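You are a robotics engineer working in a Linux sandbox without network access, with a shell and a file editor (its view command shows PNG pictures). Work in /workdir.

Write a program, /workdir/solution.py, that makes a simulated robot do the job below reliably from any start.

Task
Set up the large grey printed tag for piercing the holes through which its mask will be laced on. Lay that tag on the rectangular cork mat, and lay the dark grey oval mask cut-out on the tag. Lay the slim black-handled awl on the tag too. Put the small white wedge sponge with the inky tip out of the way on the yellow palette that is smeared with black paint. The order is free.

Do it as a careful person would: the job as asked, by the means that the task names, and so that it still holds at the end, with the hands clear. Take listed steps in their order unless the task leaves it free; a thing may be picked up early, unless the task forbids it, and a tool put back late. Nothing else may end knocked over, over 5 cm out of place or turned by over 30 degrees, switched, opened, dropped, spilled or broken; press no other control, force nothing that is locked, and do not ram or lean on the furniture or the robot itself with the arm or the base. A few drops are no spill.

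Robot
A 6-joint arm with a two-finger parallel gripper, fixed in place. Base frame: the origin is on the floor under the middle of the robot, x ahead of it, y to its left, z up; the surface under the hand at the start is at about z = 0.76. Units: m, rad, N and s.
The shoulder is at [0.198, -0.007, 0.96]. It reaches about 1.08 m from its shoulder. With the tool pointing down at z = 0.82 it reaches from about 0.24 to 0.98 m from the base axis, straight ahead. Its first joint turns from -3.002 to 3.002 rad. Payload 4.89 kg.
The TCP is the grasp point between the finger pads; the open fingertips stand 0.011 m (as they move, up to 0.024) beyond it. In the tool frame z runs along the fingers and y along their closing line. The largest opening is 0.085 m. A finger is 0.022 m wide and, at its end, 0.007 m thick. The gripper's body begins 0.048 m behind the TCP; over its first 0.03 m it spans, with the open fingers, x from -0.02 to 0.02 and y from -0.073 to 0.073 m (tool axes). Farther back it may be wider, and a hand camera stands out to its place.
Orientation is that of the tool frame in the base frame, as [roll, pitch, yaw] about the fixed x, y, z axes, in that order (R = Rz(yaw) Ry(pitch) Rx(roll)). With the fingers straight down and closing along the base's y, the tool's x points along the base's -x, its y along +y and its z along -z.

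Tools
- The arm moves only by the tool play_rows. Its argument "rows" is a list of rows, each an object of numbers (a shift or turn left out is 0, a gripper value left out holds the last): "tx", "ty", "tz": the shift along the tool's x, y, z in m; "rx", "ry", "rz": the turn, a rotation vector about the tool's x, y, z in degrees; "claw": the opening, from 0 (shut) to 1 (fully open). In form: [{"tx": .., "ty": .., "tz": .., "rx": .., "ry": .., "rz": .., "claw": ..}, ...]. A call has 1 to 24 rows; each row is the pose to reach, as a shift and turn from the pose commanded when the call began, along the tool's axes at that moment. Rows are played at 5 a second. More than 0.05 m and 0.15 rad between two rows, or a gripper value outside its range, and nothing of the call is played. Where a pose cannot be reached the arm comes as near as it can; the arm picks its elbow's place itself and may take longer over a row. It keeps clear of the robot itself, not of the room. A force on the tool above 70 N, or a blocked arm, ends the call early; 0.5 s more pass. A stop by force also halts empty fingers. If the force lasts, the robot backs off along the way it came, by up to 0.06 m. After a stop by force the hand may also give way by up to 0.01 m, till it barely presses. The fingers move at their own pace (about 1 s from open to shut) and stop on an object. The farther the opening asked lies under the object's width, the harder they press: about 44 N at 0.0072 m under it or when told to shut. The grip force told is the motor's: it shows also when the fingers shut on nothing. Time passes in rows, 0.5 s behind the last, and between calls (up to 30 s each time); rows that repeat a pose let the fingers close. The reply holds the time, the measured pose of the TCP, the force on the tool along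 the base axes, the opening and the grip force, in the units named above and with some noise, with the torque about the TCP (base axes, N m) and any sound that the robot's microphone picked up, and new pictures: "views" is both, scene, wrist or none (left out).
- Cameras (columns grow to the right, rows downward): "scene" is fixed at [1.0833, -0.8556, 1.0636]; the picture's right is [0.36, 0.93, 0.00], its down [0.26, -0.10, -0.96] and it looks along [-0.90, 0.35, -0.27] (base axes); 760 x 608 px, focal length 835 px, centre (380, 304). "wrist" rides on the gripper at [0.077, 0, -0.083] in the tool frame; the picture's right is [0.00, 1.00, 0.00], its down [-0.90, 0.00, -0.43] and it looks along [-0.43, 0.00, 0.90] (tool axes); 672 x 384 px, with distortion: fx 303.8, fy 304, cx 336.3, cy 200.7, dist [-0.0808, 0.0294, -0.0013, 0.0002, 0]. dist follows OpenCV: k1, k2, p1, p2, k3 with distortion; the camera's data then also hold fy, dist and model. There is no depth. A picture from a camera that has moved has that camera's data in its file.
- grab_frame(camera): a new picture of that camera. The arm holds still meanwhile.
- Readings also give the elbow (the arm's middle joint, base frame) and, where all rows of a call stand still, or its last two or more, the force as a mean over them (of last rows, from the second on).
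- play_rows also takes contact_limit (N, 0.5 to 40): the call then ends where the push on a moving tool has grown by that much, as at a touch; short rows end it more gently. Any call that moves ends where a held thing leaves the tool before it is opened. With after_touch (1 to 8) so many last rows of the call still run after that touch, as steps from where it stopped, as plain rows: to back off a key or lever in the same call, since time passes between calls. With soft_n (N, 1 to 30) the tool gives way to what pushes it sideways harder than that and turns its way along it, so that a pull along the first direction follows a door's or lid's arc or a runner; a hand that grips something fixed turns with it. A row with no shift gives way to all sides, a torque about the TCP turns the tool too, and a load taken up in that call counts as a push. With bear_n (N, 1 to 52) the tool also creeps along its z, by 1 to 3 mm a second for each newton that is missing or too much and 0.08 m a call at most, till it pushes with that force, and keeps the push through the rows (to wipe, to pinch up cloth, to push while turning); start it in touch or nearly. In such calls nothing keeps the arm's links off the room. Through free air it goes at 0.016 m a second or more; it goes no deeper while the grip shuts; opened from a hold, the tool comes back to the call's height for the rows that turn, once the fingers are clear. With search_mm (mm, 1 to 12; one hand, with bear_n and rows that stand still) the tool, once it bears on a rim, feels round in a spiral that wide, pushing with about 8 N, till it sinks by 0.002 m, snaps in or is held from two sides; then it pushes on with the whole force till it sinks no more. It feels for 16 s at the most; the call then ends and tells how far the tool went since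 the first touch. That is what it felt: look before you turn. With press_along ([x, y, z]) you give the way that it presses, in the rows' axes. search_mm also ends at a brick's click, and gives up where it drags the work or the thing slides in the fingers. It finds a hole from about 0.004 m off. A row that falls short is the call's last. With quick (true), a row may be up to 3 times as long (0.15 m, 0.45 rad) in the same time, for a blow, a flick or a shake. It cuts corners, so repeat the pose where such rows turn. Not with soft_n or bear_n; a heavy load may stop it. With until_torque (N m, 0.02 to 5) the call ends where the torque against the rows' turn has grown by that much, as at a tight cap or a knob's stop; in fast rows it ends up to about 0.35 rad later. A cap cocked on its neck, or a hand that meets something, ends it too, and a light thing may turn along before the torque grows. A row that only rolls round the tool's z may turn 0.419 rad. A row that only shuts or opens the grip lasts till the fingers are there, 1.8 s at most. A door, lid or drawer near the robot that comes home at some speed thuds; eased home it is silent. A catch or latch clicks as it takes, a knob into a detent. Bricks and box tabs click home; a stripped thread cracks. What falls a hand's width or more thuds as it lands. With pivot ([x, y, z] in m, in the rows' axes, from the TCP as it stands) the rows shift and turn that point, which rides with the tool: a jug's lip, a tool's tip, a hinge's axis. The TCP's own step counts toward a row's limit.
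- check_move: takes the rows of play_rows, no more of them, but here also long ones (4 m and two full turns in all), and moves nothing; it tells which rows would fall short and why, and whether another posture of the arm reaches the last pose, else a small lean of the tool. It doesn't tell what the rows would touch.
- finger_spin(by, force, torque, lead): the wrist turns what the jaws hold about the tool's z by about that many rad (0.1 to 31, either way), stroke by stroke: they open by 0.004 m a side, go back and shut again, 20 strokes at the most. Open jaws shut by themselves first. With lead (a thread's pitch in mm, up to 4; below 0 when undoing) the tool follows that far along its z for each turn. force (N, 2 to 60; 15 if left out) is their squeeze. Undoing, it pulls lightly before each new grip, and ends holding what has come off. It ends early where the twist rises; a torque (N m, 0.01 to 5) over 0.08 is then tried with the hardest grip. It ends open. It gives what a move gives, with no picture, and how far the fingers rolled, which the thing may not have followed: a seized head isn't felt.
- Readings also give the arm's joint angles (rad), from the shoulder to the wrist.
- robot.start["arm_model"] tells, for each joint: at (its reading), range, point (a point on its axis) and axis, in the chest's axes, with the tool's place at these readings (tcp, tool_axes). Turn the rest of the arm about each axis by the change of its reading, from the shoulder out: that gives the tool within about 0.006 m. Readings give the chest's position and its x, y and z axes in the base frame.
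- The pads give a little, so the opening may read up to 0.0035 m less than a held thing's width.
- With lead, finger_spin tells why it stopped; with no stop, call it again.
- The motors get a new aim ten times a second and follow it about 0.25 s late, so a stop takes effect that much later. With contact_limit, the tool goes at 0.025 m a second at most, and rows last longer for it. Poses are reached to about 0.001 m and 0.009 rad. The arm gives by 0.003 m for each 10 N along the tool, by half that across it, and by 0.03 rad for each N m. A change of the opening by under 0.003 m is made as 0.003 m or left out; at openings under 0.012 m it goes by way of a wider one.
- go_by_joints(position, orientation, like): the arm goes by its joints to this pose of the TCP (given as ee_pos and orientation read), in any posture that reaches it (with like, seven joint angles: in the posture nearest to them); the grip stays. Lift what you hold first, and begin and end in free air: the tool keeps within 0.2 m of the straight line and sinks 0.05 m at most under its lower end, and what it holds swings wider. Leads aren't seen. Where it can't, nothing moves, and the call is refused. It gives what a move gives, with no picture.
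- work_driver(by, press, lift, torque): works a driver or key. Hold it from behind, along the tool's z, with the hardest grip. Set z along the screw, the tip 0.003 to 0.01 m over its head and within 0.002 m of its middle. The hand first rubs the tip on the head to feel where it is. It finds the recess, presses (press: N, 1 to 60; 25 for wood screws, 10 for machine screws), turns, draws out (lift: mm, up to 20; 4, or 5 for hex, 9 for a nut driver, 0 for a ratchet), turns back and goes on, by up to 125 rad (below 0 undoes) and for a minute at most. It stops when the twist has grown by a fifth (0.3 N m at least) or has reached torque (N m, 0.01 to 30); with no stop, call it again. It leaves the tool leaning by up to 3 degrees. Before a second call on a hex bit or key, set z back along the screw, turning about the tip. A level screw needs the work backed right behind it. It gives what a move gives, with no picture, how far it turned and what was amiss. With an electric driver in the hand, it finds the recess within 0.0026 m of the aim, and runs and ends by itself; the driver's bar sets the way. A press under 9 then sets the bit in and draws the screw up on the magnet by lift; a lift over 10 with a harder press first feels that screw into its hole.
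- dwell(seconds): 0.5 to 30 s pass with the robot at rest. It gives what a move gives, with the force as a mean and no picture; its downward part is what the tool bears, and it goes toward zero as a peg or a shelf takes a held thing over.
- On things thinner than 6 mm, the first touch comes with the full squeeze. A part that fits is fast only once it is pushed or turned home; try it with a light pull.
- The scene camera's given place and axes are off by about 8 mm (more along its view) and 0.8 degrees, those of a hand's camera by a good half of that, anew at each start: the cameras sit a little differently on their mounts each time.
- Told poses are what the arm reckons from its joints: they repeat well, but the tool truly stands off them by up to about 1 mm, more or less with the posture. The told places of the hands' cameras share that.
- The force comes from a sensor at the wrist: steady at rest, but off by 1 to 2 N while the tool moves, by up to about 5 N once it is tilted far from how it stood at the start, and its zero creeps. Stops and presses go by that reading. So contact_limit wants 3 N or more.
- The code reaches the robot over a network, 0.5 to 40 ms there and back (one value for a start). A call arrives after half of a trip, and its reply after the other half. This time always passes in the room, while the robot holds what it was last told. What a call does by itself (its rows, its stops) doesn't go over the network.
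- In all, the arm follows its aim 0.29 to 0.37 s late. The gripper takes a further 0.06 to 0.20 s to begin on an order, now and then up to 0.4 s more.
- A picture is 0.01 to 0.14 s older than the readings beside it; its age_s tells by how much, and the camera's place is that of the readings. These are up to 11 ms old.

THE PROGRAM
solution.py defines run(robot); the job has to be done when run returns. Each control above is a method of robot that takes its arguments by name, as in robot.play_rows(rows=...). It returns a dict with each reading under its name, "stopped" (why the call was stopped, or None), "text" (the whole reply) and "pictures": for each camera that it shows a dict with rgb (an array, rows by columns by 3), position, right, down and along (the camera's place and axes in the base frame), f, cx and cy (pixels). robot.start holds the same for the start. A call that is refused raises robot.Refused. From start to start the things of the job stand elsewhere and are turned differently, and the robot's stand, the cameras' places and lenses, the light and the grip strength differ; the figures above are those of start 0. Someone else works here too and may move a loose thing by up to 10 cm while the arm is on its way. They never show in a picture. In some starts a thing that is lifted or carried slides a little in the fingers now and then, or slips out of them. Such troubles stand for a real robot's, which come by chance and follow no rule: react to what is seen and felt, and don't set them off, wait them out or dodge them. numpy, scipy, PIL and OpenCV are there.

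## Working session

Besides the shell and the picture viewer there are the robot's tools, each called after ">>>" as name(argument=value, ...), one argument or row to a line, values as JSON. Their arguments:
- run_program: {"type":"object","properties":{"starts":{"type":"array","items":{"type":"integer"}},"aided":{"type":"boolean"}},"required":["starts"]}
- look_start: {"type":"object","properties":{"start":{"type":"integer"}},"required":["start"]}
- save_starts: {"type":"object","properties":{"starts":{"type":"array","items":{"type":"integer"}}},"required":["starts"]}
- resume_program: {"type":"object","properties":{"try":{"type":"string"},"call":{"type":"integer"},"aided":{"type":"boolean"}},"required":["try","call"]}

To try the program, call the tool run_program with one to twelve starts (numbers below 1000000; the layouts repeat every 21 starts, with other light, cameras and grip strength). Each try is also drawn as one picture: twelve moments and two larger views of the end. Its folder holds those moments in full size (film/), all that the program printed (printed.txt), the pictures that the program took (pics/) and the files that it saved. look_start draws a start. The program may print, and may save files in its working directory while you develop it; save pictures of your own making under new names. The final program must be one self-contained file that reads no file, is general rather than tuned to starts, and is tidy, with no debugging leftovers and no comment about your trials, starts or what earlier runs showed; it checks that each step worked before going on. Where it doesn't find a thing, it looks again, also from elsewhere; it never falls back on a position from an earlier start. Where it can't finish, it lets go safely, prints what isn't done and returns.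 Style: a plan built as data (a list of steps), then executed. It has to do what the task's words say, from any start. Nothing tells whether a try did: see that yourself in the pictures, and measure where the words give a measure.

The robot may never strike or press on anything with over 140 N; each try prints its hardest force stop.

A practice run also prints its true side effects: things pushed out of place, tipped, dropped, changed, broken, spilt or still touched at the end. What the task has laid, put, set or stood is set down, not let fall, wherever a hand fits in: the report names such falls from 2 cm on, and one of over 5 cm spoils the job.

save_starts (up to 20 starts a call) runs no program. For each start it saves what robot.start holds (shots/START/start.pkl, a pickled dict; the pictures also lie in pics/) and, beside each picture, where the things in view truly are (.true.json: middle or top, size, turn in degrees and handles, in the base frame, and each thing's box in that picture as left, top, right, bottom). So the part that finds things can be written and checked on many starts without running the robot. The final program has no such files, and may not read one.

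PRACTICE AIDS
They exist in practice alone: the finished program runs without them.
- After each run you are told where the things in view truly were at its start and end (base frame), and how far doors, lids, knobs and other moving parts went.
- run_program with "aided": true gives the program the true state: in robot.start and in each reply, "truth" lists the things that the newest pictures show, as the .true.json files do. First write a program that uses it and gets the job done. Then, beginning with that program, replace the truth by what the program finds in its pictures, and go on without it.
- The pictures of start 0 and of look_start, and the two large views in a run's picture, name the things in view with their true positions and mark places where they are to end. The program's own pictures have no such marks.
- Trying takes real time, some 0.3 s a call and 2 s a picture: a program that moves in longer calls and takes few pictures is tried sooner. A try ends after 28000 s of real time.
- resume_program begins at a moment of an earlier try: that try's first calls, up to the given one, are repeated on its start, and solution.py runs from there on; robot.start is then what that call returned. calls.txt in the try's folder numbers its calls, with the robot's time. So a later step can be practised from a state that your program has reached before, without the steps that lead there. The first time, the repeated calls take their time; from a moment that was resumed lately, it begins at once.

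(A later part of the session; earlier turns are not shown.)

View /tmp/w0.png

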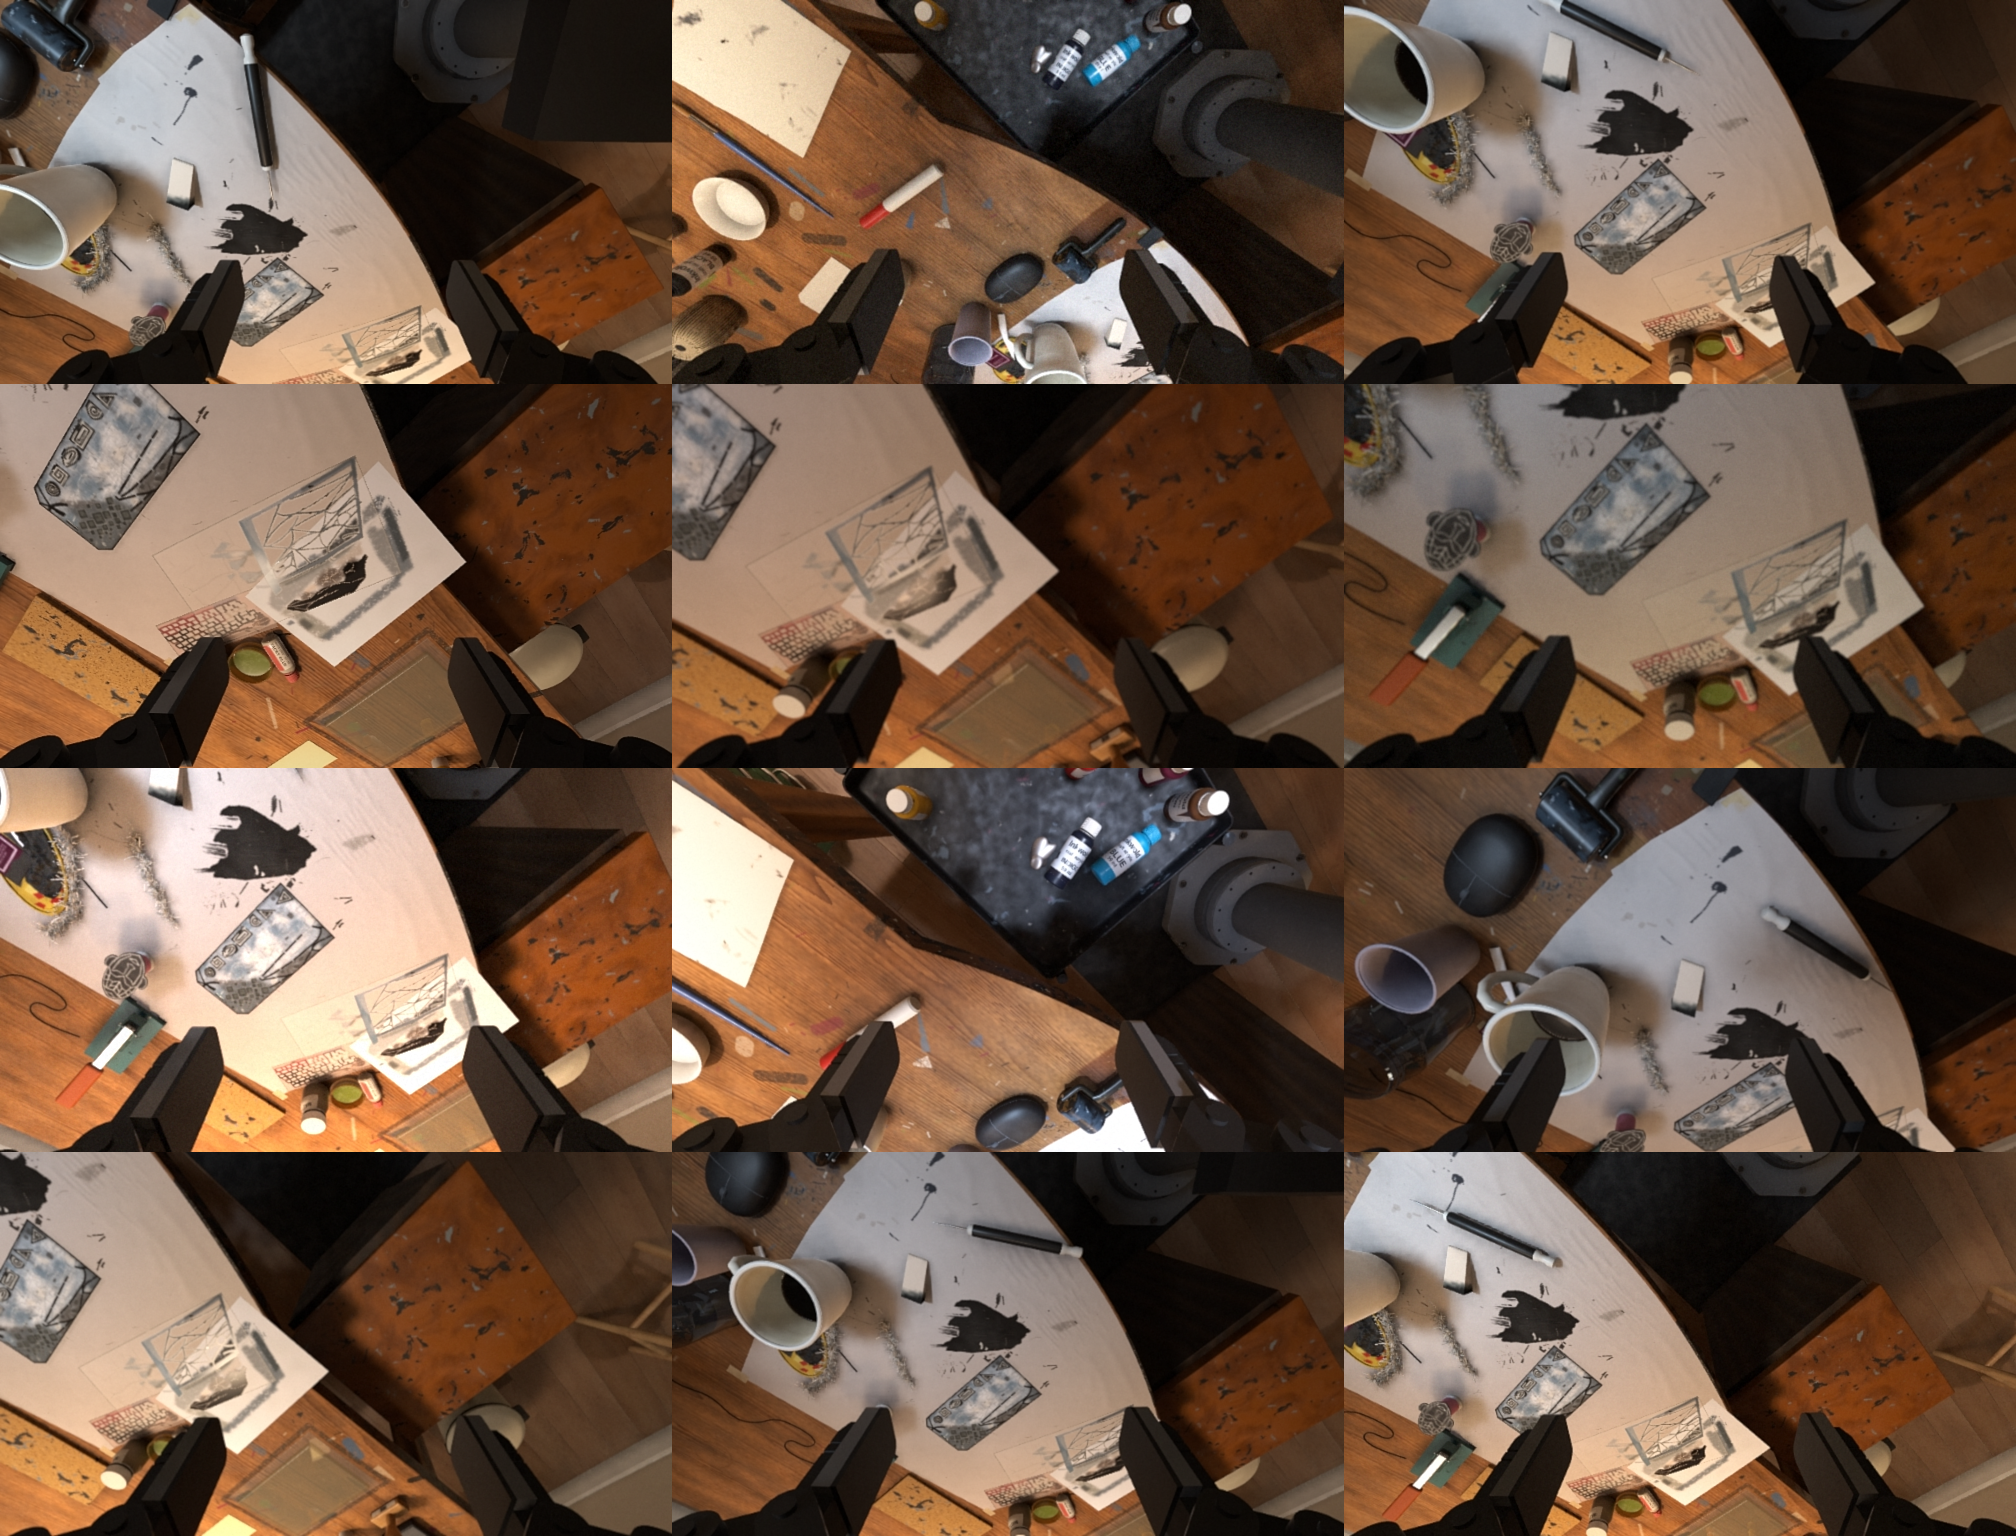

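View /tmp/c.png

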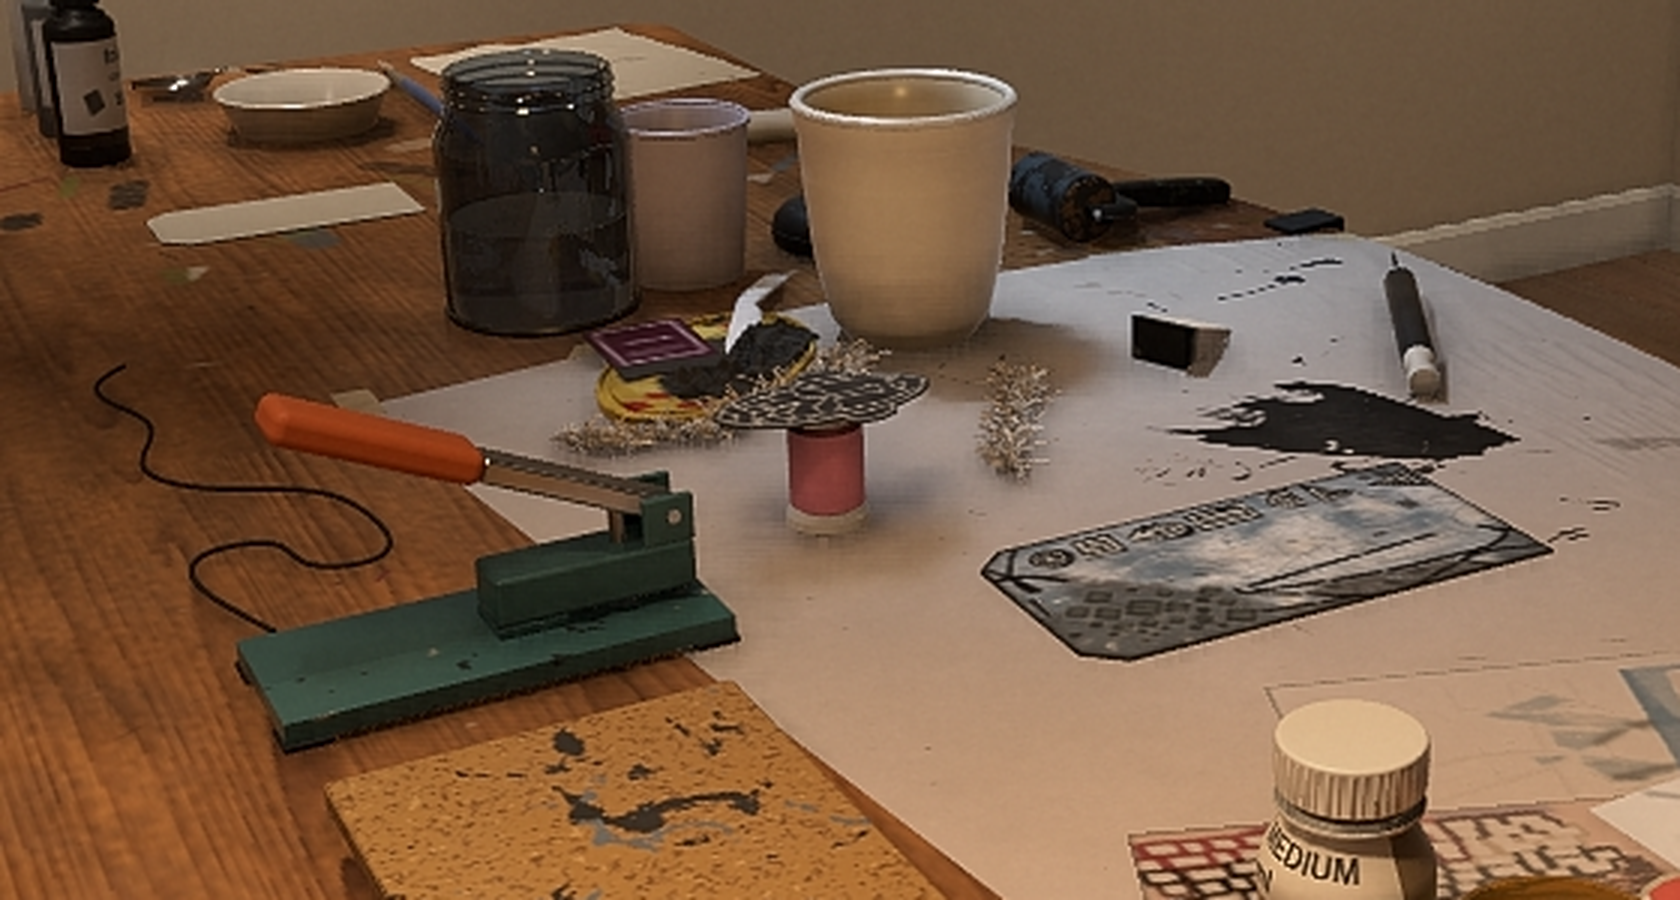

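```bash
mkdir -p /workdir/dev; cd /workdir; cat > dev/base.py <<'E'
import pickle, time
import cv2
import numpy as np
from scipy.spatial.transform import Rotation as Rot

CAM_AT = np.array([0.077, 0.0, -0.083])
def unit(v):
    v = np.asarray(v, float); return v/np.linalg.norm(v)
def down(yaw, lean=0.0):
    """tool x (camera side) points to heading yaw; lean turns about tool y"""
    x = np.array([np.cos(yaw), np.sin(yaw), 0]); z = np.array([0, 0, -1.0])
    return np.column_stack([x, np.cross(z, x), z]) @ Rot.from_rotvec([0, lean, 0]).as_matrix()
class Arm:
    def __init__(s, robot):
        s.r = robot; s.take(robot.start); s.sync(); s.claw = min(1, s.last['opening']/0.085); s.log=[]
    def take(s, rep):
        s.last = rep
        s.pos = np.array(rep['ee_pos']); s.rot = Rot.from_euler('xyz', rep['orientation']).as_matrix()
        return rep
    def sync(s):
        s.cp, s.cr = s.pos.copy(), s.rot.copy()
    def rows(s, way, step=0.045, turn=0.135):
        out = []; p0, r0, c0 = s.cp, s.cr, s.claw
        for p, r, c in way:
            p = np.asarray(p, float); c = c0 if c is None else c
            rv = Rot.from_matrix(r0.T @ r).as_rotvec()
            n = max(1, int(np.ceil(max(np.linalg.norm(p-p0)/step, np.linalg.norm(rv)/turn))))
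            for k in range(1, n+1):
                out.append((p0+(p-p0)*k/n, r0 @ Rot.from_rotvec(rv*k/n).as_matrix(), c0+(c-c0)*k/n))
            p0, r0, c0 = p, r, c
        return out
    def rel(s, poses):
        rows = []
        for p, r, c in poses:
            t = s.cr.T @ (p-s.cp); v = np.degrees(Rot.from_matrix(s.cr.T @ r).as_rotvec())
            rows.append(dict(zip(('tx','ty','tz','rx','ry','rz','claw'), map(float, (*t, *v, np.clip(c,0,1))))))
        return rows
    def path(s, way, step=0.045, turn=0.135, **kw):
        poses = s.rows(way, step, turn)
        for i in range(0, len(poses), 24):
            part = poses[i:i+24]
            rep = s.take(s.r.play_rows(rows=s.rel(part), **kw))
            s.cp, s.cr, s.claw = part[-1]
            if rep['stopped']:
                print('STOP', rep['text']); s.sync(); break
        return rep
    def go(s, p, r=None, c=None, **kw):
        return s.path([(p, s.cr if r is None else r, c)], **kw)
    def err(s):
        return np.round((s.pos-s.cp)*1000,1), np.round(Rot.from_matrix(s.rot@s.cr.T).as_rotvec(),4)
    def shot(s, cam='wrist', tag=''):
        rep = s.r.grab_frame(camera=cam)
        s.log.append(dict(tag=tag, pic=rep['pictures'][cam], pos=s.pos, rot=s.rot, truth=rep.get('truth'), opening=s.last['opening']))
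        return rep
    def dump(s):
        pickle.dump(s.log, open('log.pkl','wb'))
E
cat dev/base.py > solution.py; cat >> solution.py <<'E'
def run(robot):
    a = Arm(robot)
    print(robot.start.get('truth'))
    a.go([a.pos[0],a.pos[1],1.05])
    for (x,y,yaw) in [(0.35,-0.4,135),(0.2,-0.6,135),(0.35,-0.75,135),(0.5,-0.6,135),(0.65,-0.55,135),(0.5,-0.3,135),(0.25,-0.35,135)]:
        R = down(np.radians(yaw), np.radians(25.5))
        p = np.array([x,y,1.12]) - R@CAM_AT
        rep = a.go(p, R)
        print(a.err(), rep['joint angles'])
        rep=a.shot()
        print(rep['pictures']['wrist']['along'], [k for k in rep])
    print(rep['text'])
    a.shot('scene')
    a.go(a.cp,c=0); a.go(a.cp); a.shot(); print(a.last['text'])
    print(robot.check_move(rows=[dict(tx=1.0),dict(tz=0.1)]))
    a.dump()
E
```

```text
(no output)
```

>>> run_program(
  starts=[0],
  aided=true,
)

```text
start 0: the program ran to its end; ended at 18 s after 20 calls; force stops 0; side effects: none; picture: runs/003_start0/film.png
truly, at the start (base frame, m): printed tag middle [0.42, -0.517, 0.761], turned -137.0 degrees; cork piercing mat top [0.665, -0.615, 0.768], turned -135.0 degrees; mask cut-out middle [0.424, -0.665, 0.804], turned -135.0 degrees; awl middle [0.159, -0.488, 0.767], turned 4.0 degrees; wedge sponge middle [0.23, -0.588, 0.767]; paint palette middle [0.3, -0.761, 0.765], turned -135.0 degrees; ink roller middle [0.041, -0.647, 0.77], turned -135.0 degrees; coffee mug middle [0.222, -0.712, 0.81], turned -127.0 degrees; short eyelash yarn middle [0.327, -0.628, 0.761]; rubber roller middle [0.073, -0.679, 0.777], turned to -0.0 degrees (shut 0.0, open 360.0); cord offcut middle [0.339, -0.701, 0.761]; thread spool middle [0.424, -0.665, 0.782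], turned -135.0 degrees; leaf stencil middle [0.52, -0.366, 0.761], its own corners [[0.53, -0.233, 0.761], [0.413, -0.285, 0.761], [0.509, -0.499, 0.76], [0.626, -0.447, 0.761]], 100% lying open; computer mouse middle [0.106, -0.76, 0.773], turned -135.0 degrees; long eyelash yarn middle [0.338, -0.733, 0.761]; plastic spatula middle [0.238, -0.765, 0.764], turned -135.0 degrees
truly, at the end (base frame, m): printed tag middle [0.42, -0.517, 0.761], turned -137.0 degrees; cork piercing mat top [0.665, -0.615, 0.768], turned -135.0 degrees; mask cut-out middle [0.424, -0.665, 0.804], turned -135.0 degrees; awl middle [0.159, -0.488, 0.767], turned 4.0 degrees; wedge sponge middle [0.23, -0.588, 0.767]; paint palette middle [0.3, -0.761, 0.765], turned -135.0 degrees; leaf stencil middle [0.52, -0.366, 0.761], its own corners [[0.53, -0.233, 0.761], [0.413, -0.285, 0.761], [0.509, -0.499, 0.76], [0.626, -0.447, 0.761]], 100% lying open; short eyelash yarn middle [0.327, -0.628, 0.761]; painted sheet middle [0.537, -0.284, 0.76], its own corners [[0.517, -0.165, 0.76], [0.418, -0.264, 0.76], [0.558, -0.404, 0.761], [0.657, -0.305, 0.76]], 100% lying open; coffee mug middle [0.222, -0.712, 0.81], turned -127.0 degrees; ink roller middle [0.041, -0.647, 0.77], turned -135.0 degrees; rubber roller middle [0.073, -0.679, 0.777], turned to -0.0 degrees (shut 0.0, open 360.0)
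truly, parts that move: rubber roller turns from 0 (shut) to 360 (open) degrees: -0 at the start, -0 to -0 on the way, -0 at the end; punch lever turns from 0 (shut) to 24 (open) degrees: -0 at the start, -0 to -0 on the way, -0 at the end; punch pin slides from 0 (shut) to 6 (open) mm: -0 at the start, -0 to -0 on the way, -0 at the end
topped': None, 'text': 'would fall short: row 1, 2 (row 1: joint 1 at its end (1 is at the shoulder); short by 0.602 m and 0.0 rad; another posture of the arm reaches the last pose)', 'would fall short': 'row 1, 2 (row 1: joint 1 at its end (1 is at the shoulder); short by 0.602 m and 0.0 rad; another posture of the arm reaches the last pose)', 'truth': [{'name': 'printed tag', 'centre': [0.42, -0.517, 0.761], 'size': [0.088, 0.171, 0.001], 'yaw': -137.0, 'tilt': 0, 'foot_top_z': [0.76, 0.761]}, {'name': 'cork piercing mat', 'top': [0.665, -0.615, 0.768], 'size': [0.2, 0.114], 'yaw': -135.0}, {'name': 'mask cut-out', 'centre': [0.424, -0.665, 0.804], 'size': [0.051, 0.076, 0.001], 'yaw': -135.0, 'tilt': 0, 'foot_top_z': [0.803, 0.804]}, {'name': 'awl', 'centre': [0.159, -0.488, 0.767], 'size': [0.176, 0.014, 0.014], 'yaw': 4.0, 'tilt': 0, 'foot_top_z': [0.76, 0.774]}, {'name': 'wedge sponge', 'centre': [0.23, -0.588, 0.767], 'corners': [[0.24, -0.603, 0.762], [0.252, -0.579, 0.764], [0.209, -0.572, 0.765], [0.199, -0.591, 0.761]], 'top_z': 0.779}, {'name': 'paint palette', 'centre': [0.3, -0.761, 0.765], 'size': [0.106, 0.103, 0.009], 'yaw': -135.0, 'tilt': 0, 'foot_top_z': [0.76, 0.769]}, {'name': 'leaf stencil', 'centre': [0.52, -0.366, 0.761], 'corners': [[0.626, -0.447, 0.761], [0.53, -0.233, 0.761], [0.413, -0.285, 0.761], [0.509, -0.499, 0.76]], 'top_z': 0.761, 'own_corners': [[0.53, -0.233, 0.761], [0.413, -0.285, 0.761], [0.509,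 -0.499, 0.76], [0.626, -0.447, 0.761]], 'lies_open': 1.0}, {'name': 'short eyelash yarn', 'centre': [0.327, -0.628, 0.761], 'corners': [[0.372, -0.613, 0.761], [0.372, -0.613, 0.761], [0.279, -0.637, 0.761], [0.279, -0.637, 0.761]], 'top_z': 0.761}, {'name': 'painted sheet', 'centre': [0.537, -0.284, 0.76], 'corners': [[0.558, -0.404, 0.761], [0.657, -0.305, 0.76], [0.517, -0.165, 0.76], [0.418, -0.264, 0.76]], 'top_z': 0.761, 'own_corners': [[0.517, -0.165, 0.76], [0.418, -0.264, 0.76], [0.558, -0.404, 0.761], [0.657, -0.305, 0.76]], 'lies_open': 1.0}, {'name': 'coffee mug', 'centre': [0.222, -0.712, 0.81], 'size': [0.12, 0.089, 0.1], 'yaw': -127.0, 'tilt': 0, 'foot_top_z': [0.76, 0.861]}, {'name': 'ink roller', 'centre': [0.041, -0.647, 0.77], 'size': [0.066, 0.098, 0.02], 'yaw': -135.0, 'tilt': 0, 'foot_top_z': [0.76, 0.78]}, {'name': 'rubber roller', 'centre': [0.073, -0.679, 0.777], 'moves': 'turns', 'axis': [-0.71, -0.71, 0.0], 'pivot': [0.073, -0.679, 0.777], 'now': -0.0, 'shut_open': [0.0, 360.0]}], 'pictures': {}}
```

```bash
cd /workdir; ls runs/003_start0 runs/003_start0/*/; cut -c1-300 runs/003_start0/printed.txt; cat > dev/ortho.py <<'E'
import cv2, numpy as np, pickle, sys
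def project(pic, P):
    Q = (P - pic['position']) @ np.array([pic['right'], pic['down'], pic['along']]).T
    z = np.maximum(Q[...,2],1e-3); x, y = Q[...,0]/z, Q[...,1]/z
    k1,k2,p1,p2,k3 = pic.get('dist',[0]*5); r2 = x*x+y*y
    g = 1+k1*r2+k2*r2**2+k3*r2**3
    u = pic['f']*(x*g+2*p1*x*y+p2*(r2+2*x*x))+pic['cx']; v = pic.get('fy',pic['f'])*(y*g+p1*(r2+2*y*y)+2*p2*x*y)+pic['cy']
    u[r2>2.5]=-1
    return u,v
E
python3 - <<'E'
import sys; sys.path.insert(0,'/workdir/dev')
from ortho import *
L=pickle.load(open('/workdir/runs/003_start0/log.pkl','rb'))
# table frame: up in image = away from robot
ex=np.array([-.7071,-.7071,0]); ey=np.array([-.7071,.7071,0])
res=0.0007
A,B=np.meshgrid(np.arange(-0.3,0.7,res),np.arange(-1.05,-0.3,res))
P=A[...,None]*ex+B[...,None]*ey+[0,0,0.76]
out=np.zeros(A.shape+(3,),np.uint8); best=np.full(A.shape,9.)
for l in L[:7]:
    u,v=project(l['pic'],P); ok=(u>0)&(u<671)&(v>0)&(v<250)|((u>260)&(u<420)&(v>0)&(v<383))
    d=np.linalg.norm(P-l['pic']['position'],axis=-1); m=ok&(d<best); best[m]=d[m]
    out[m]=cv2.remap(l['pic']['rgb'],u.astype('f4'),v.astype('f4'),cv2.INTER_CUBIC)[m]
cv2.imwrite('/tmp/o.png',out[...,::-1])
cv2.imwrite('/tmp/w.png',np.vstack([np.hstack([L[i]['pic']['rgb'] for i in r]) for r in ((2,3),(4,8))])[...,::-1])
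E
```

```text
runs/003_start0:
calls.txt
film
film.png
log.pkl
pics
printed.txt
solution.py

runs/003_start0/film/:
00_0s.png
01_0s.png
02_5s.png
03_5s.png
04_5s.png
05_10s.png
06_10s.png
07_15s.png
08_15s.png
09_15s.png
10_18s.png
11_18s.png

runs/003_start0/pics/:
000_scene.json
000_scene.png
000_wrist.json
000_wrist.png
003_wrist.json
003_wrist.png
006_wrist.json
006_wrist.png
008_wrist.json
008_wrist.png
010_wrist.json
010_wrist.png
013_wrist.json
013_wrist.png
015_wrist.json
015_wrist.png
017_wrist.json
017_wrist.png
018_scene.json
018_scene.png
021_wrist.json
021_wrist.png
[{'name': 'printed tag', 'centre': [0.42, -0.517, 0.761], 'size': [0.088, 0.171, 0.001], 'yaw': -137.0, 'tilt': 0, 'foot_top_z': [0.76, 0.761]}, {'name': 'cork piercing mat', 'top': [0.665, -0.615, 0.768], 'size': [0.2, 0.114], 'yaw': -135.0}, {'name': 'mask cut-out', 'centre': [0.424, -0.665, 0.804
(array([ 0.5,  0.5, -0.6]), array([0.0004, 0.0024, 0.0025])) [-1.121, 0.344, 0.0, 1.457, 1.377, 1.716, -0.305]
[-2.e-03  3.e-04 -1.e+00] ['stopped', 'text', 'taken', 'truth', 'pictures']
(array([-0.1,  0.5,  0.5]), array([ 0.001 , -0.0011,  0.0031])) [-1.426, 0.604, 0.0, 1.079, 1.316, 1.829, -0.595]
[ 0.0017  0.002  -1.    ] ['stopped', 'text', 'taken', 'truth', 'pictures']
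(array([-52.6,  54.2,  -0.5]), array([-0.0039, -0.0019,  0.0045])) [-1.328, 1.175, 0.0, 0.019, 0.813, 1.796, -0.503]
[ 0.0019 -0.0032 -1.    ] ['stopped', 'text', 'taken', 'truth', 'pictures']
(array([-53.2,  54.9,  -0.8]), array([-0.0072, -0.    ,  0.0022])) [-1.091, 0.815, 0.0, 0.705, 1.101, 1.705, -0.279]
[ 0.001  -0.0061 -1.    ] ['stopped', 'text', 'taken', 'truth', 'pictures']
(array([-71.7,  50.1,  -1.8]), array([-0.0073, -0.0027,  0.0033])) [-0.927, 1.161, 0.0, 0.038, 0.766, 1.634, -0.129]
[ 0.0035 -0.0064 -1.    ] ['stopped', 'text', 'taken', 'truth', 'pictures']
(array([-72.7,  49.7,  -4.6]), array([-0.0073, -0.0027,  0.0033])) [-0.874, 0.225, 0.0, 1.618, 1.408, 1.611, -0.082]
[ 0.0039 -0.0065 -1.    ] ['stopped', 'text', 'taken', 'truth', 'pictures']
(array([-72.2,  49.5,  -4.5]), array([-0.004 , -0.006 ,  0.0011])) [-1.377, -0.084, 0.0, 1.967, 1.513, 1.808, -0.548]
[ 0.006  -0.0043 -1.    ] ['stopped', 'text', 'taken', 'truth', 'pictures']
taken
time_s: 18.0
ee_pos: [0.2018, -0.3245, 1.0074]
orientation: [-3.14, -0.438, 2.358]
contact_force: [0.4, -1.1, 1.0]
mean force: [0.49, -1.11, 1.03]
moment: [0.14, -0.01, -0.08]
opening: 0.0
finger_force: 31.4
joint angles: [-1.375, -0.082, 0.0, 1.967, 1.513, 1.812, -0.546]
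elbow: [0.0601, 0.0359, 1.3839]
joints allow a turn about the tool's z of: [3.491, -2.443]
chest position: [0.0001, -0.0001, 0.96]
chest axes: [[1.0, 0.0, 0.0], [0.0, 1.0, 0.0], [0.0, 0.0, 1.0]]
{'stopped': None, 'text': 'would fall short: row 1, 2 (row 1: joint 1 at its end (1 is at the shoulder); short by 0.602 m and 0.0 rad; another posture of the arm reaches the last pose)', 'would fall short': 'row 1, 2 (row 1: joint 1 at its end (1 is at the shoulder); short by 0.602 m and 0.0 rad; an
```

View /tmp/o.png

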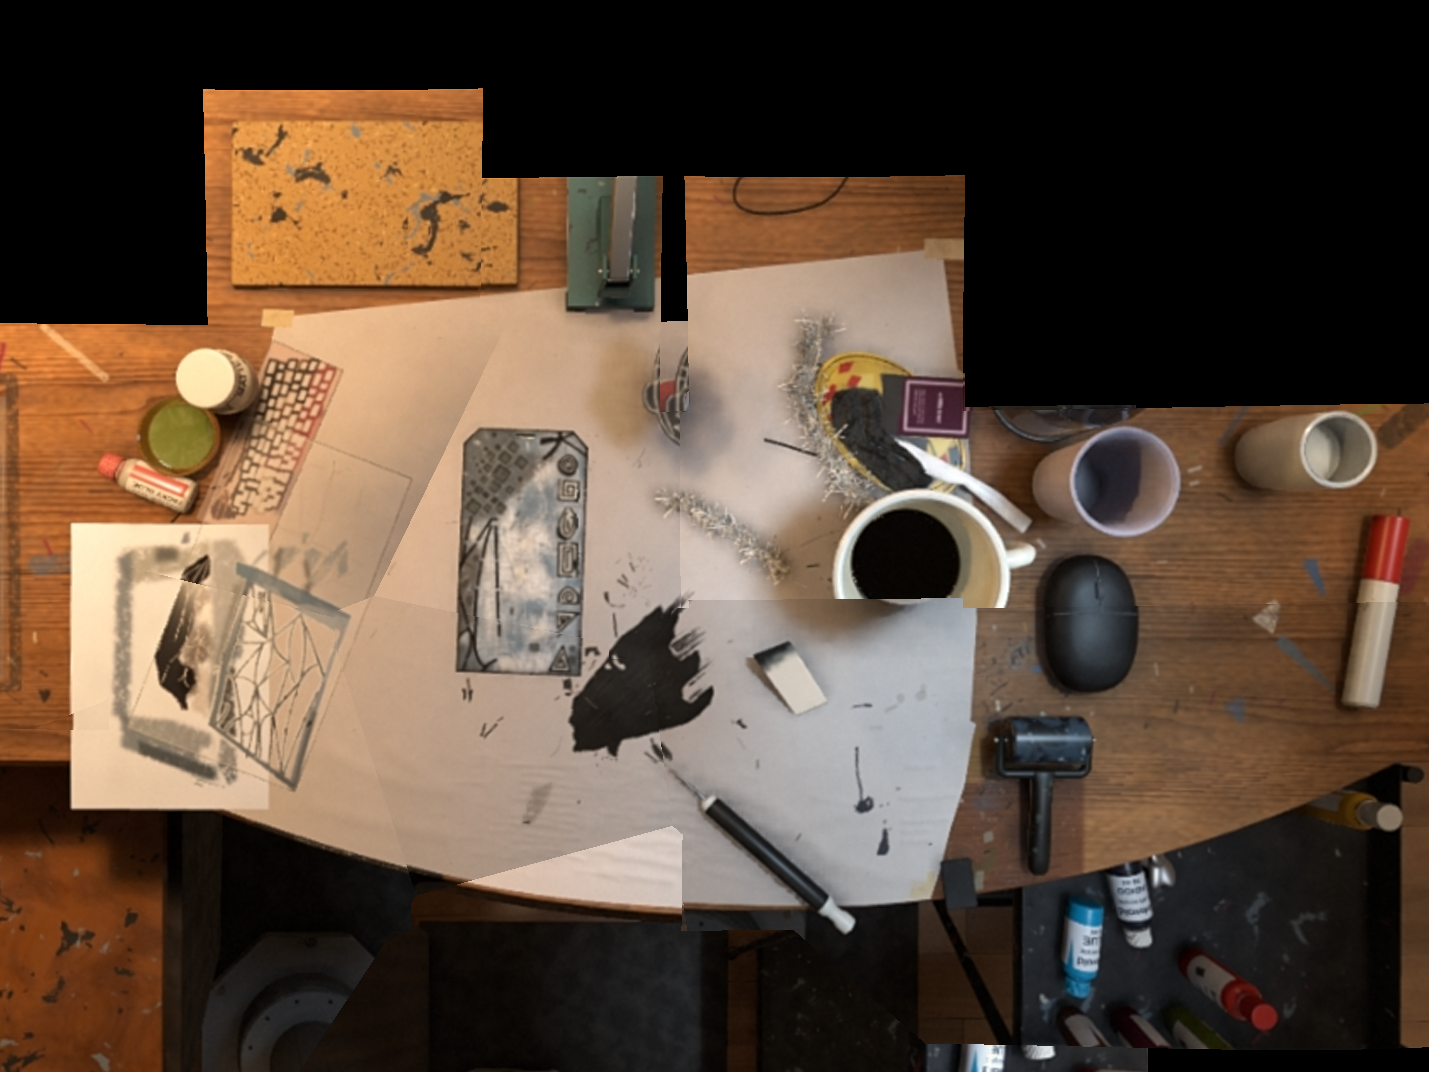

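View /tmp/w.png

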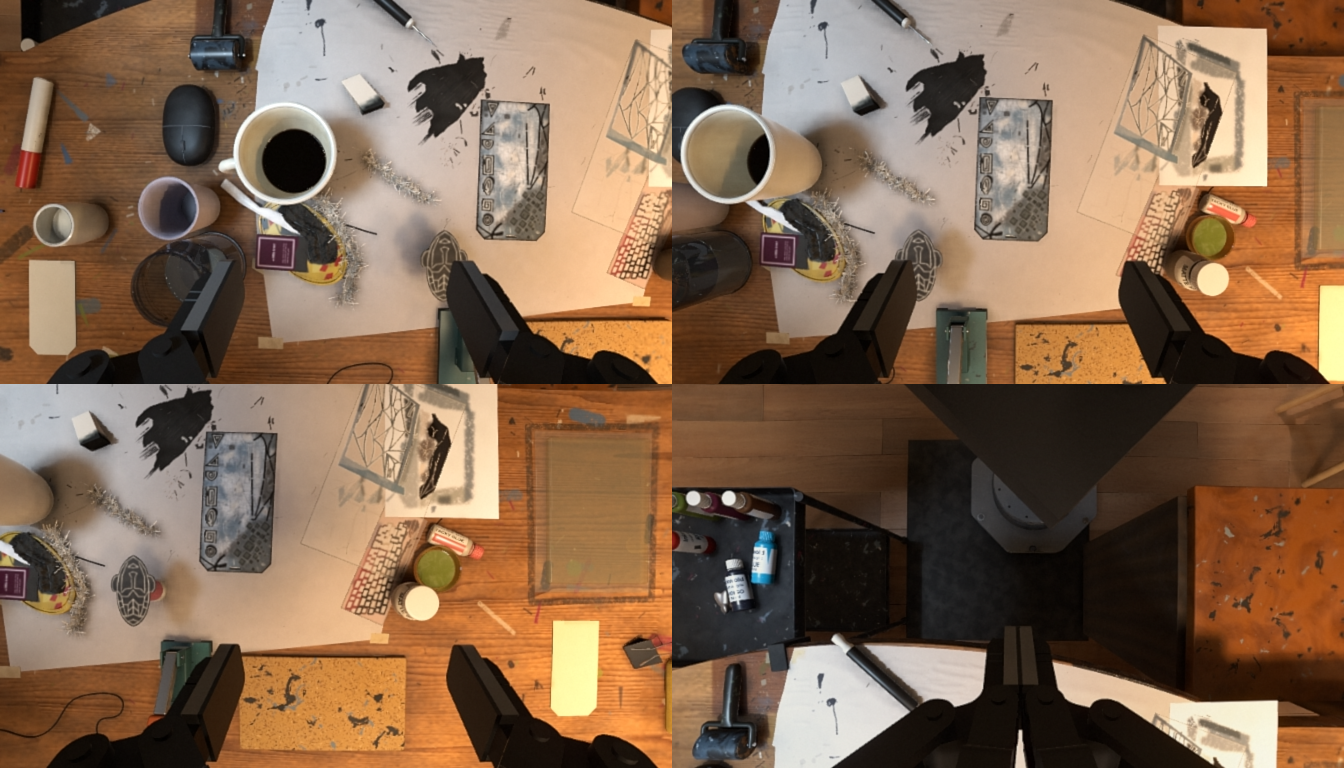

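```bash
cd /workdir; cat >> dev/base.py <<'E'

UP = np.array([0,0,1.0])
def hv(h): return np.array([np.cos(h), np.sin(h), 0.0])
def flatways(heading, pitch, side):
    """fingers point along heading, pitch below level; side +1: camera on the left"""
    z = hv(heading)*np.cos(pitch) - UP*np.sin(pitch); x = side*hv(heading+np.pi/2)
    return np.column_stack([x, np.cross(z, x), z])
def tip(w):
    return 0.011 + np.sqrt(0.0575**2-(0.037-(0.085-w)/2)**2) - 0.044
def T(rep, name):
    for t in rep.get('truth') or []:
        if t['name']==name: return t
def show(a, label, name):
    t = T(a.last, name); r=a.last
    print(label, 'pos', np.round(a.pos,4), 'err', a.err()[0], 'F', r['contact_force'], 'w', r['opening'], r['finger_force'], 'q', r['joint angles'], '|', t and (t['centre'], t.get('yaw'), t.get('tilt')), r['stopped'] or '')
E
cat dev/base.py > solution.py; cat >> solution.py <<'E'
def run(robot):
    a = Arm(robot); N='printed tag'
    t = T(robot.start, N); c = np.array(t['centre']); c[2]=0.761
    u = hv(np.radians(t['yaw']-90)); print(u)
    a.go([a.pos[0],a.pos[1],1.0])
    w=0.045
    R = down(np.arctan2(u[1],u[0]))
    g = c - u*0.02
    a.go(g+UP*0.15, R, w/0.085); a.shot(); a.shot('scene')
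    a.go(g+UP*(tip(w)+0.01)); show(a,'above',N)
    a.go(g+UP*(tip(w)-0.01), step=0.002, contact_limit=4); show(a,'touch',N)
    print(a.last['text'])
    a.take(robot.dwell(seconds=0.5)); show(a,'dwell',N)
    z0=a.pos[2]
    for k in range(2):
        a.go(a.cp+u*0.099, step=0.01, bear_n=8); show(a,'drag',N); a.sync()
    print(a.last['text'])
    a.shot(); a.shot('scene')
    a.go(a.cp+UP*0.02, step=0.01); a.go(a.cp+UP*0.1); a.shot(); show(a,'up',N)
    t = T(a.last, N); c = np.array(t['centre']); c[2]=0.7605; u = hv(np.radians(t['yaw']-90))
    h = np.radians(t['yaw']); th=np.radians(35)
    for hh,side in ((h,-1),(h+np.pi,1)):
        R = flatways(hh, th, side); E = c+u*(0.0855-0.025)-hv(hh)*0.044
        print(robot.check_move(rows=a.rel([(E+UP*0.1,R,0.3),(E,R,0.3)]))['text'])
    a.dump()
E
```

```text
(no output)
```

>>> run_program(
  starts=[0],
  aided=true,
)

```text
start 0: the program ran to its end; ended at 17 s after 16 calls; force stops 0; side effects: none; picture: runs/004_start0/film.png
truly, at the start (base frame, m): printed tag middle [0.42, -0.517, 0.761], turned -137.0 degrees; cork piercing mat top [0.665, -0.615, 0.768], turned -135.0 degrees; mask cut-out middle [0.424, -0.665, 0.804], turned -135.0 degrees; awl middle [0.159, -0.488, 0.767], turned 4.0 degrees; wedge sponge middle [0.23, -0.588, 0.767]; paint palette middle [0.3, -0.761, 0.765], turned -135.0 degrees; ink roller middle [0.041, -0.647, 0.77], turned -135.0 degrees; coffee mug middle [0.222, -0.712, 0.81], turned -127.0 degrees; short eyelash yarn middle [0.327, -0.628, 0.761]; rubber roller middle [0.073, -0.679, 0.777], turned to -0.0 degrees (shut 0.0, open 360.0); cord offcut middle [0.339, -0.701, 0.761]; thread spool middle [0.424, -0.665, 0.782], turned -135.0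 degrees; leaf stencil middle [0.52, -0.366, 0.761], its own corners [[0.53, -0.233, 0.761], [0.413, -0.285, 0.761], [0.509, -0.499, 0.76], [0.626, -0.447, 0.761]], 100% lying open; computer mouse middle [0.106, -0.76, 0.773], turned -135.0 degrees; long eyelash yarn middle [0.338, -0.733, 0.761]; plastic spatula middle [0.238, -0.765, 0.764], turned -135.0 degrees
truly, at the end (base frame, m): printed tag middle [0.302, -0.391, 0.761], turned -136.0 degrees; cork piercing mat top [0.665, -0.615, 0.768], turned -135.0 degrees; mask cut-out middle [0.424, -0.665, 0.804], turned -135.0 degrees; awl middle [0.159, -0.488, 0.767], turned 4.0 degrees; wedge sponge middle [0.23, -0.588, 0.767]; paint palette middle [0.3, -0.761, 0.765], turned -135.0 degrees; leaf stencil middle [0.52, -0.366, 0.761], its own corners [[0.53, -0.233, 0.761], [0.413, -0.285, 0.761], [0.509, -0.499, 0.76], [0.626, -0.447, 0.761]], 100% lying open; short eyelash yarn middle [0.327, -0.628, 0.761]; painted sheet middle [0.537, -0.284, 0.76], its own corners [[0.517, -0.165, 0.76], [0.418, -0.264, 0.76], [0.558, -0.404, 0.761], [0.657, -0.305, 0.76]], 100% lying open; thread spool middle [0.424, -0.665, 0.782], turned -135.0 degrees; brick stencil middle [0.598, -0.444, 0.76], its own corners [[0.597, -0.37, 0.76], [0.546, -0.391, 0.76], [0.598, -0.519, 0.76], [0.649, -0.498, 0.76]], 100% lying open; coffee mug middle [0.222, -0.712, 0.81], turned -127.0 degrees; elastic offcut middle [0.607, -0.367, 0.761]; cord offcut middle [0.339, -0.701, 0.761]; small glue bottle middle [0.639, -0.368, 0.768], turned -66.0 degrees; lid middle [0.648, -0.454, 0.818], turned 15.0 degrees
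truly, parts that move: rubber roller turns from 0 (shut) to 360 (open) degrees: -0 at the start, -0 to -0 on the way, -0 at the end; punch pin slides from 0 (shut) to 6 (open) mm: -0 at the start, -0 to -0 on the way, -0 at the end; punch lever turns from 0 (shut) to 24 (open) degrees: -0 at the start, -0 to -0 on the way, -0 at the end
int angles: [-1.166, 0.648, 0.0, 1.696, 2.342, 1.573, -0.344]
elbow: [0.1679, -0.233, 1.2991]
joints allow a turn about the tool's z of: [3.316, -2.618]
chest position: [0.0001, -0.0001, 0.96]
chest axes: [[1.0, 0.0, 0.0], [0.0, 1.0, 0.0], [0.0, 0.0, 1.0]]
stopped in row 9: the force on the tool changed by as much as was asked; the commanded pose now lies on the row's line, as far along as the tool got
touch pos [ 0.4338 -0.5319  0.783 ] err [0. 0. 0.] F [-0.4, 0.1, 0.8] w 0.0449 0.0 q [-1.166, 0.648, 0.0, 1.696, 2.342, 1.573, -0.344] | ([0.42, -0.517, 0.761], -137.0, 0) stopped in row 9: the force on the tool changed by as much as was asked; the commanded pose now lies on the row's line, as far along as the tool got
time_s: 7.5
ee_pos: [0.4338, -0.5319, 0.783]
orientation: [-3.142, -0.004, 2.32]
contact_force: [-0.4, 0.1, 0.8]
moment: [-0.03, -0.1, 0.0]
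opening: 0.0449
finger_force: 0.0
joint angles: [-1.166, 0.648, 0.0, 1.696, 2.342, 1.573, -0.344]
elbow: [0.1679, -0.233, 1.2991]
joints allow a turn about the tool's z of: [3.316, -2.618]
chest position: [0.0001, -0.0001, 0.96]
chest axes: [[1.0, 0.0, 0.0], [0.0, 1.0, 0.0], [0.0, 0.0, 1.0]]
stopped in row 9: the force on the tool changed by as much as was asked; the commanded pose now lies on the row's line, as far along as the tool got
dwell pos [ 0.4338 -0.5318  0.7831] err [0.  0.1 0.1] F [-0.5, -0.1, 0.4] w 0.0449 0.0 q [-1.166, 0.648, 0.0, 1.698, 2.342, 1.573, -0.344] | ([0.42, -0.517, 0.761], -137.0, 0) 
drag pos [ 0.3665 -0.4595  0.7831] err [ 0.2 -0.   0.1] F [1.4, -1.1, 8.2] w 0.0449 0.9 q [-1.227, 0.483, 0.0, 2.005, 2.491, 1.571, -0.405] | ([0.363, -0.457, 0.761], -136.0, 0) 
drag pos [ 0.2998 -0.3876  0.7829] err [ 0.8 -0.5 -0.2] F [2.0, -2.6, 6.8] w 0.0449 0.8 q [-1.316, 0.326, 0.0, 2.283, 2.613, 1.571, -0.494] | ([0.303, -0.392, 0.761], -136.0, 0) 
time_s: 13.9
ee_pos: [0.2998, -0.3876, 0.7829]
orientation: [-3.14, 0.002, 2.32]
contact_force: [2.0, -2.6, 6.8]
moment: [0.02, -0.07, -0.01]
opening: 0.0449
finger_force: 0.8
joint angles: [-1.316, 0.326, 0.0, 2.283, 2.613, 1.571, -0.494]
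elbow: [0.1008, -0.13, 1.3629]
joints allow a turn about the tool's z of: [3.491, -2.443]
chest position: [0.0001, -0.0001, 0.96]
chest axes: [[1.0, 0.0, 0.0], [0.0, 1.0, 0.0], [0.0, 0.0, 1.0]]
up pos [ 0.2983 -0.3868  0.8996] err [-1.5  0.8 -3.3] F [0.0, -0.3, -0.3] w 0.0449 0.1 q [-1.316, 0.063, 0.0, 2.175, 2.236, 1.573, -0.494] | ([0.302, -0.391, 0.761], -136.0, 0) 
every row is in reach
every row is in reach
```

```bash
cd /workdir; cat > dev/sheet.py <<'E'
import sys, pickle, cv2, numpy as np, glob
# sheet.py run cols idx...  : contact sheet of logged pictures
run=glob.glob('/workdir/runs/%s_*'%sys.argv[1])[0]; L=pickle.load(open(run+'/log.pkl','rb')); cols=int(sys.argv[2])
idx=[int(i) for i in sys.argv[3:]] or range(len(L))
ims=[]
for i in idx:
    im=L[i]['pic']['rgb'][...,::-1].copy()
    if im.shape[0]>400: im=im[200:584,44:716].copy()
    cv2.putText(im,'%d %s'%(i,L[i]['tag']),(4,16),0,0.5,(0,255,0),1); ims.append(im)
while len(ims)%cols: ims.append(ims[0]*0)
cv2.imwrite('/tmp/s.png',np.vstack([np.hstack(ims[i:i+cols]) for i in range(0,len(ims),cols)]))
E
python3 dev/sheet.py 004 2 0 2 3 4
```

```text
(no output)
```

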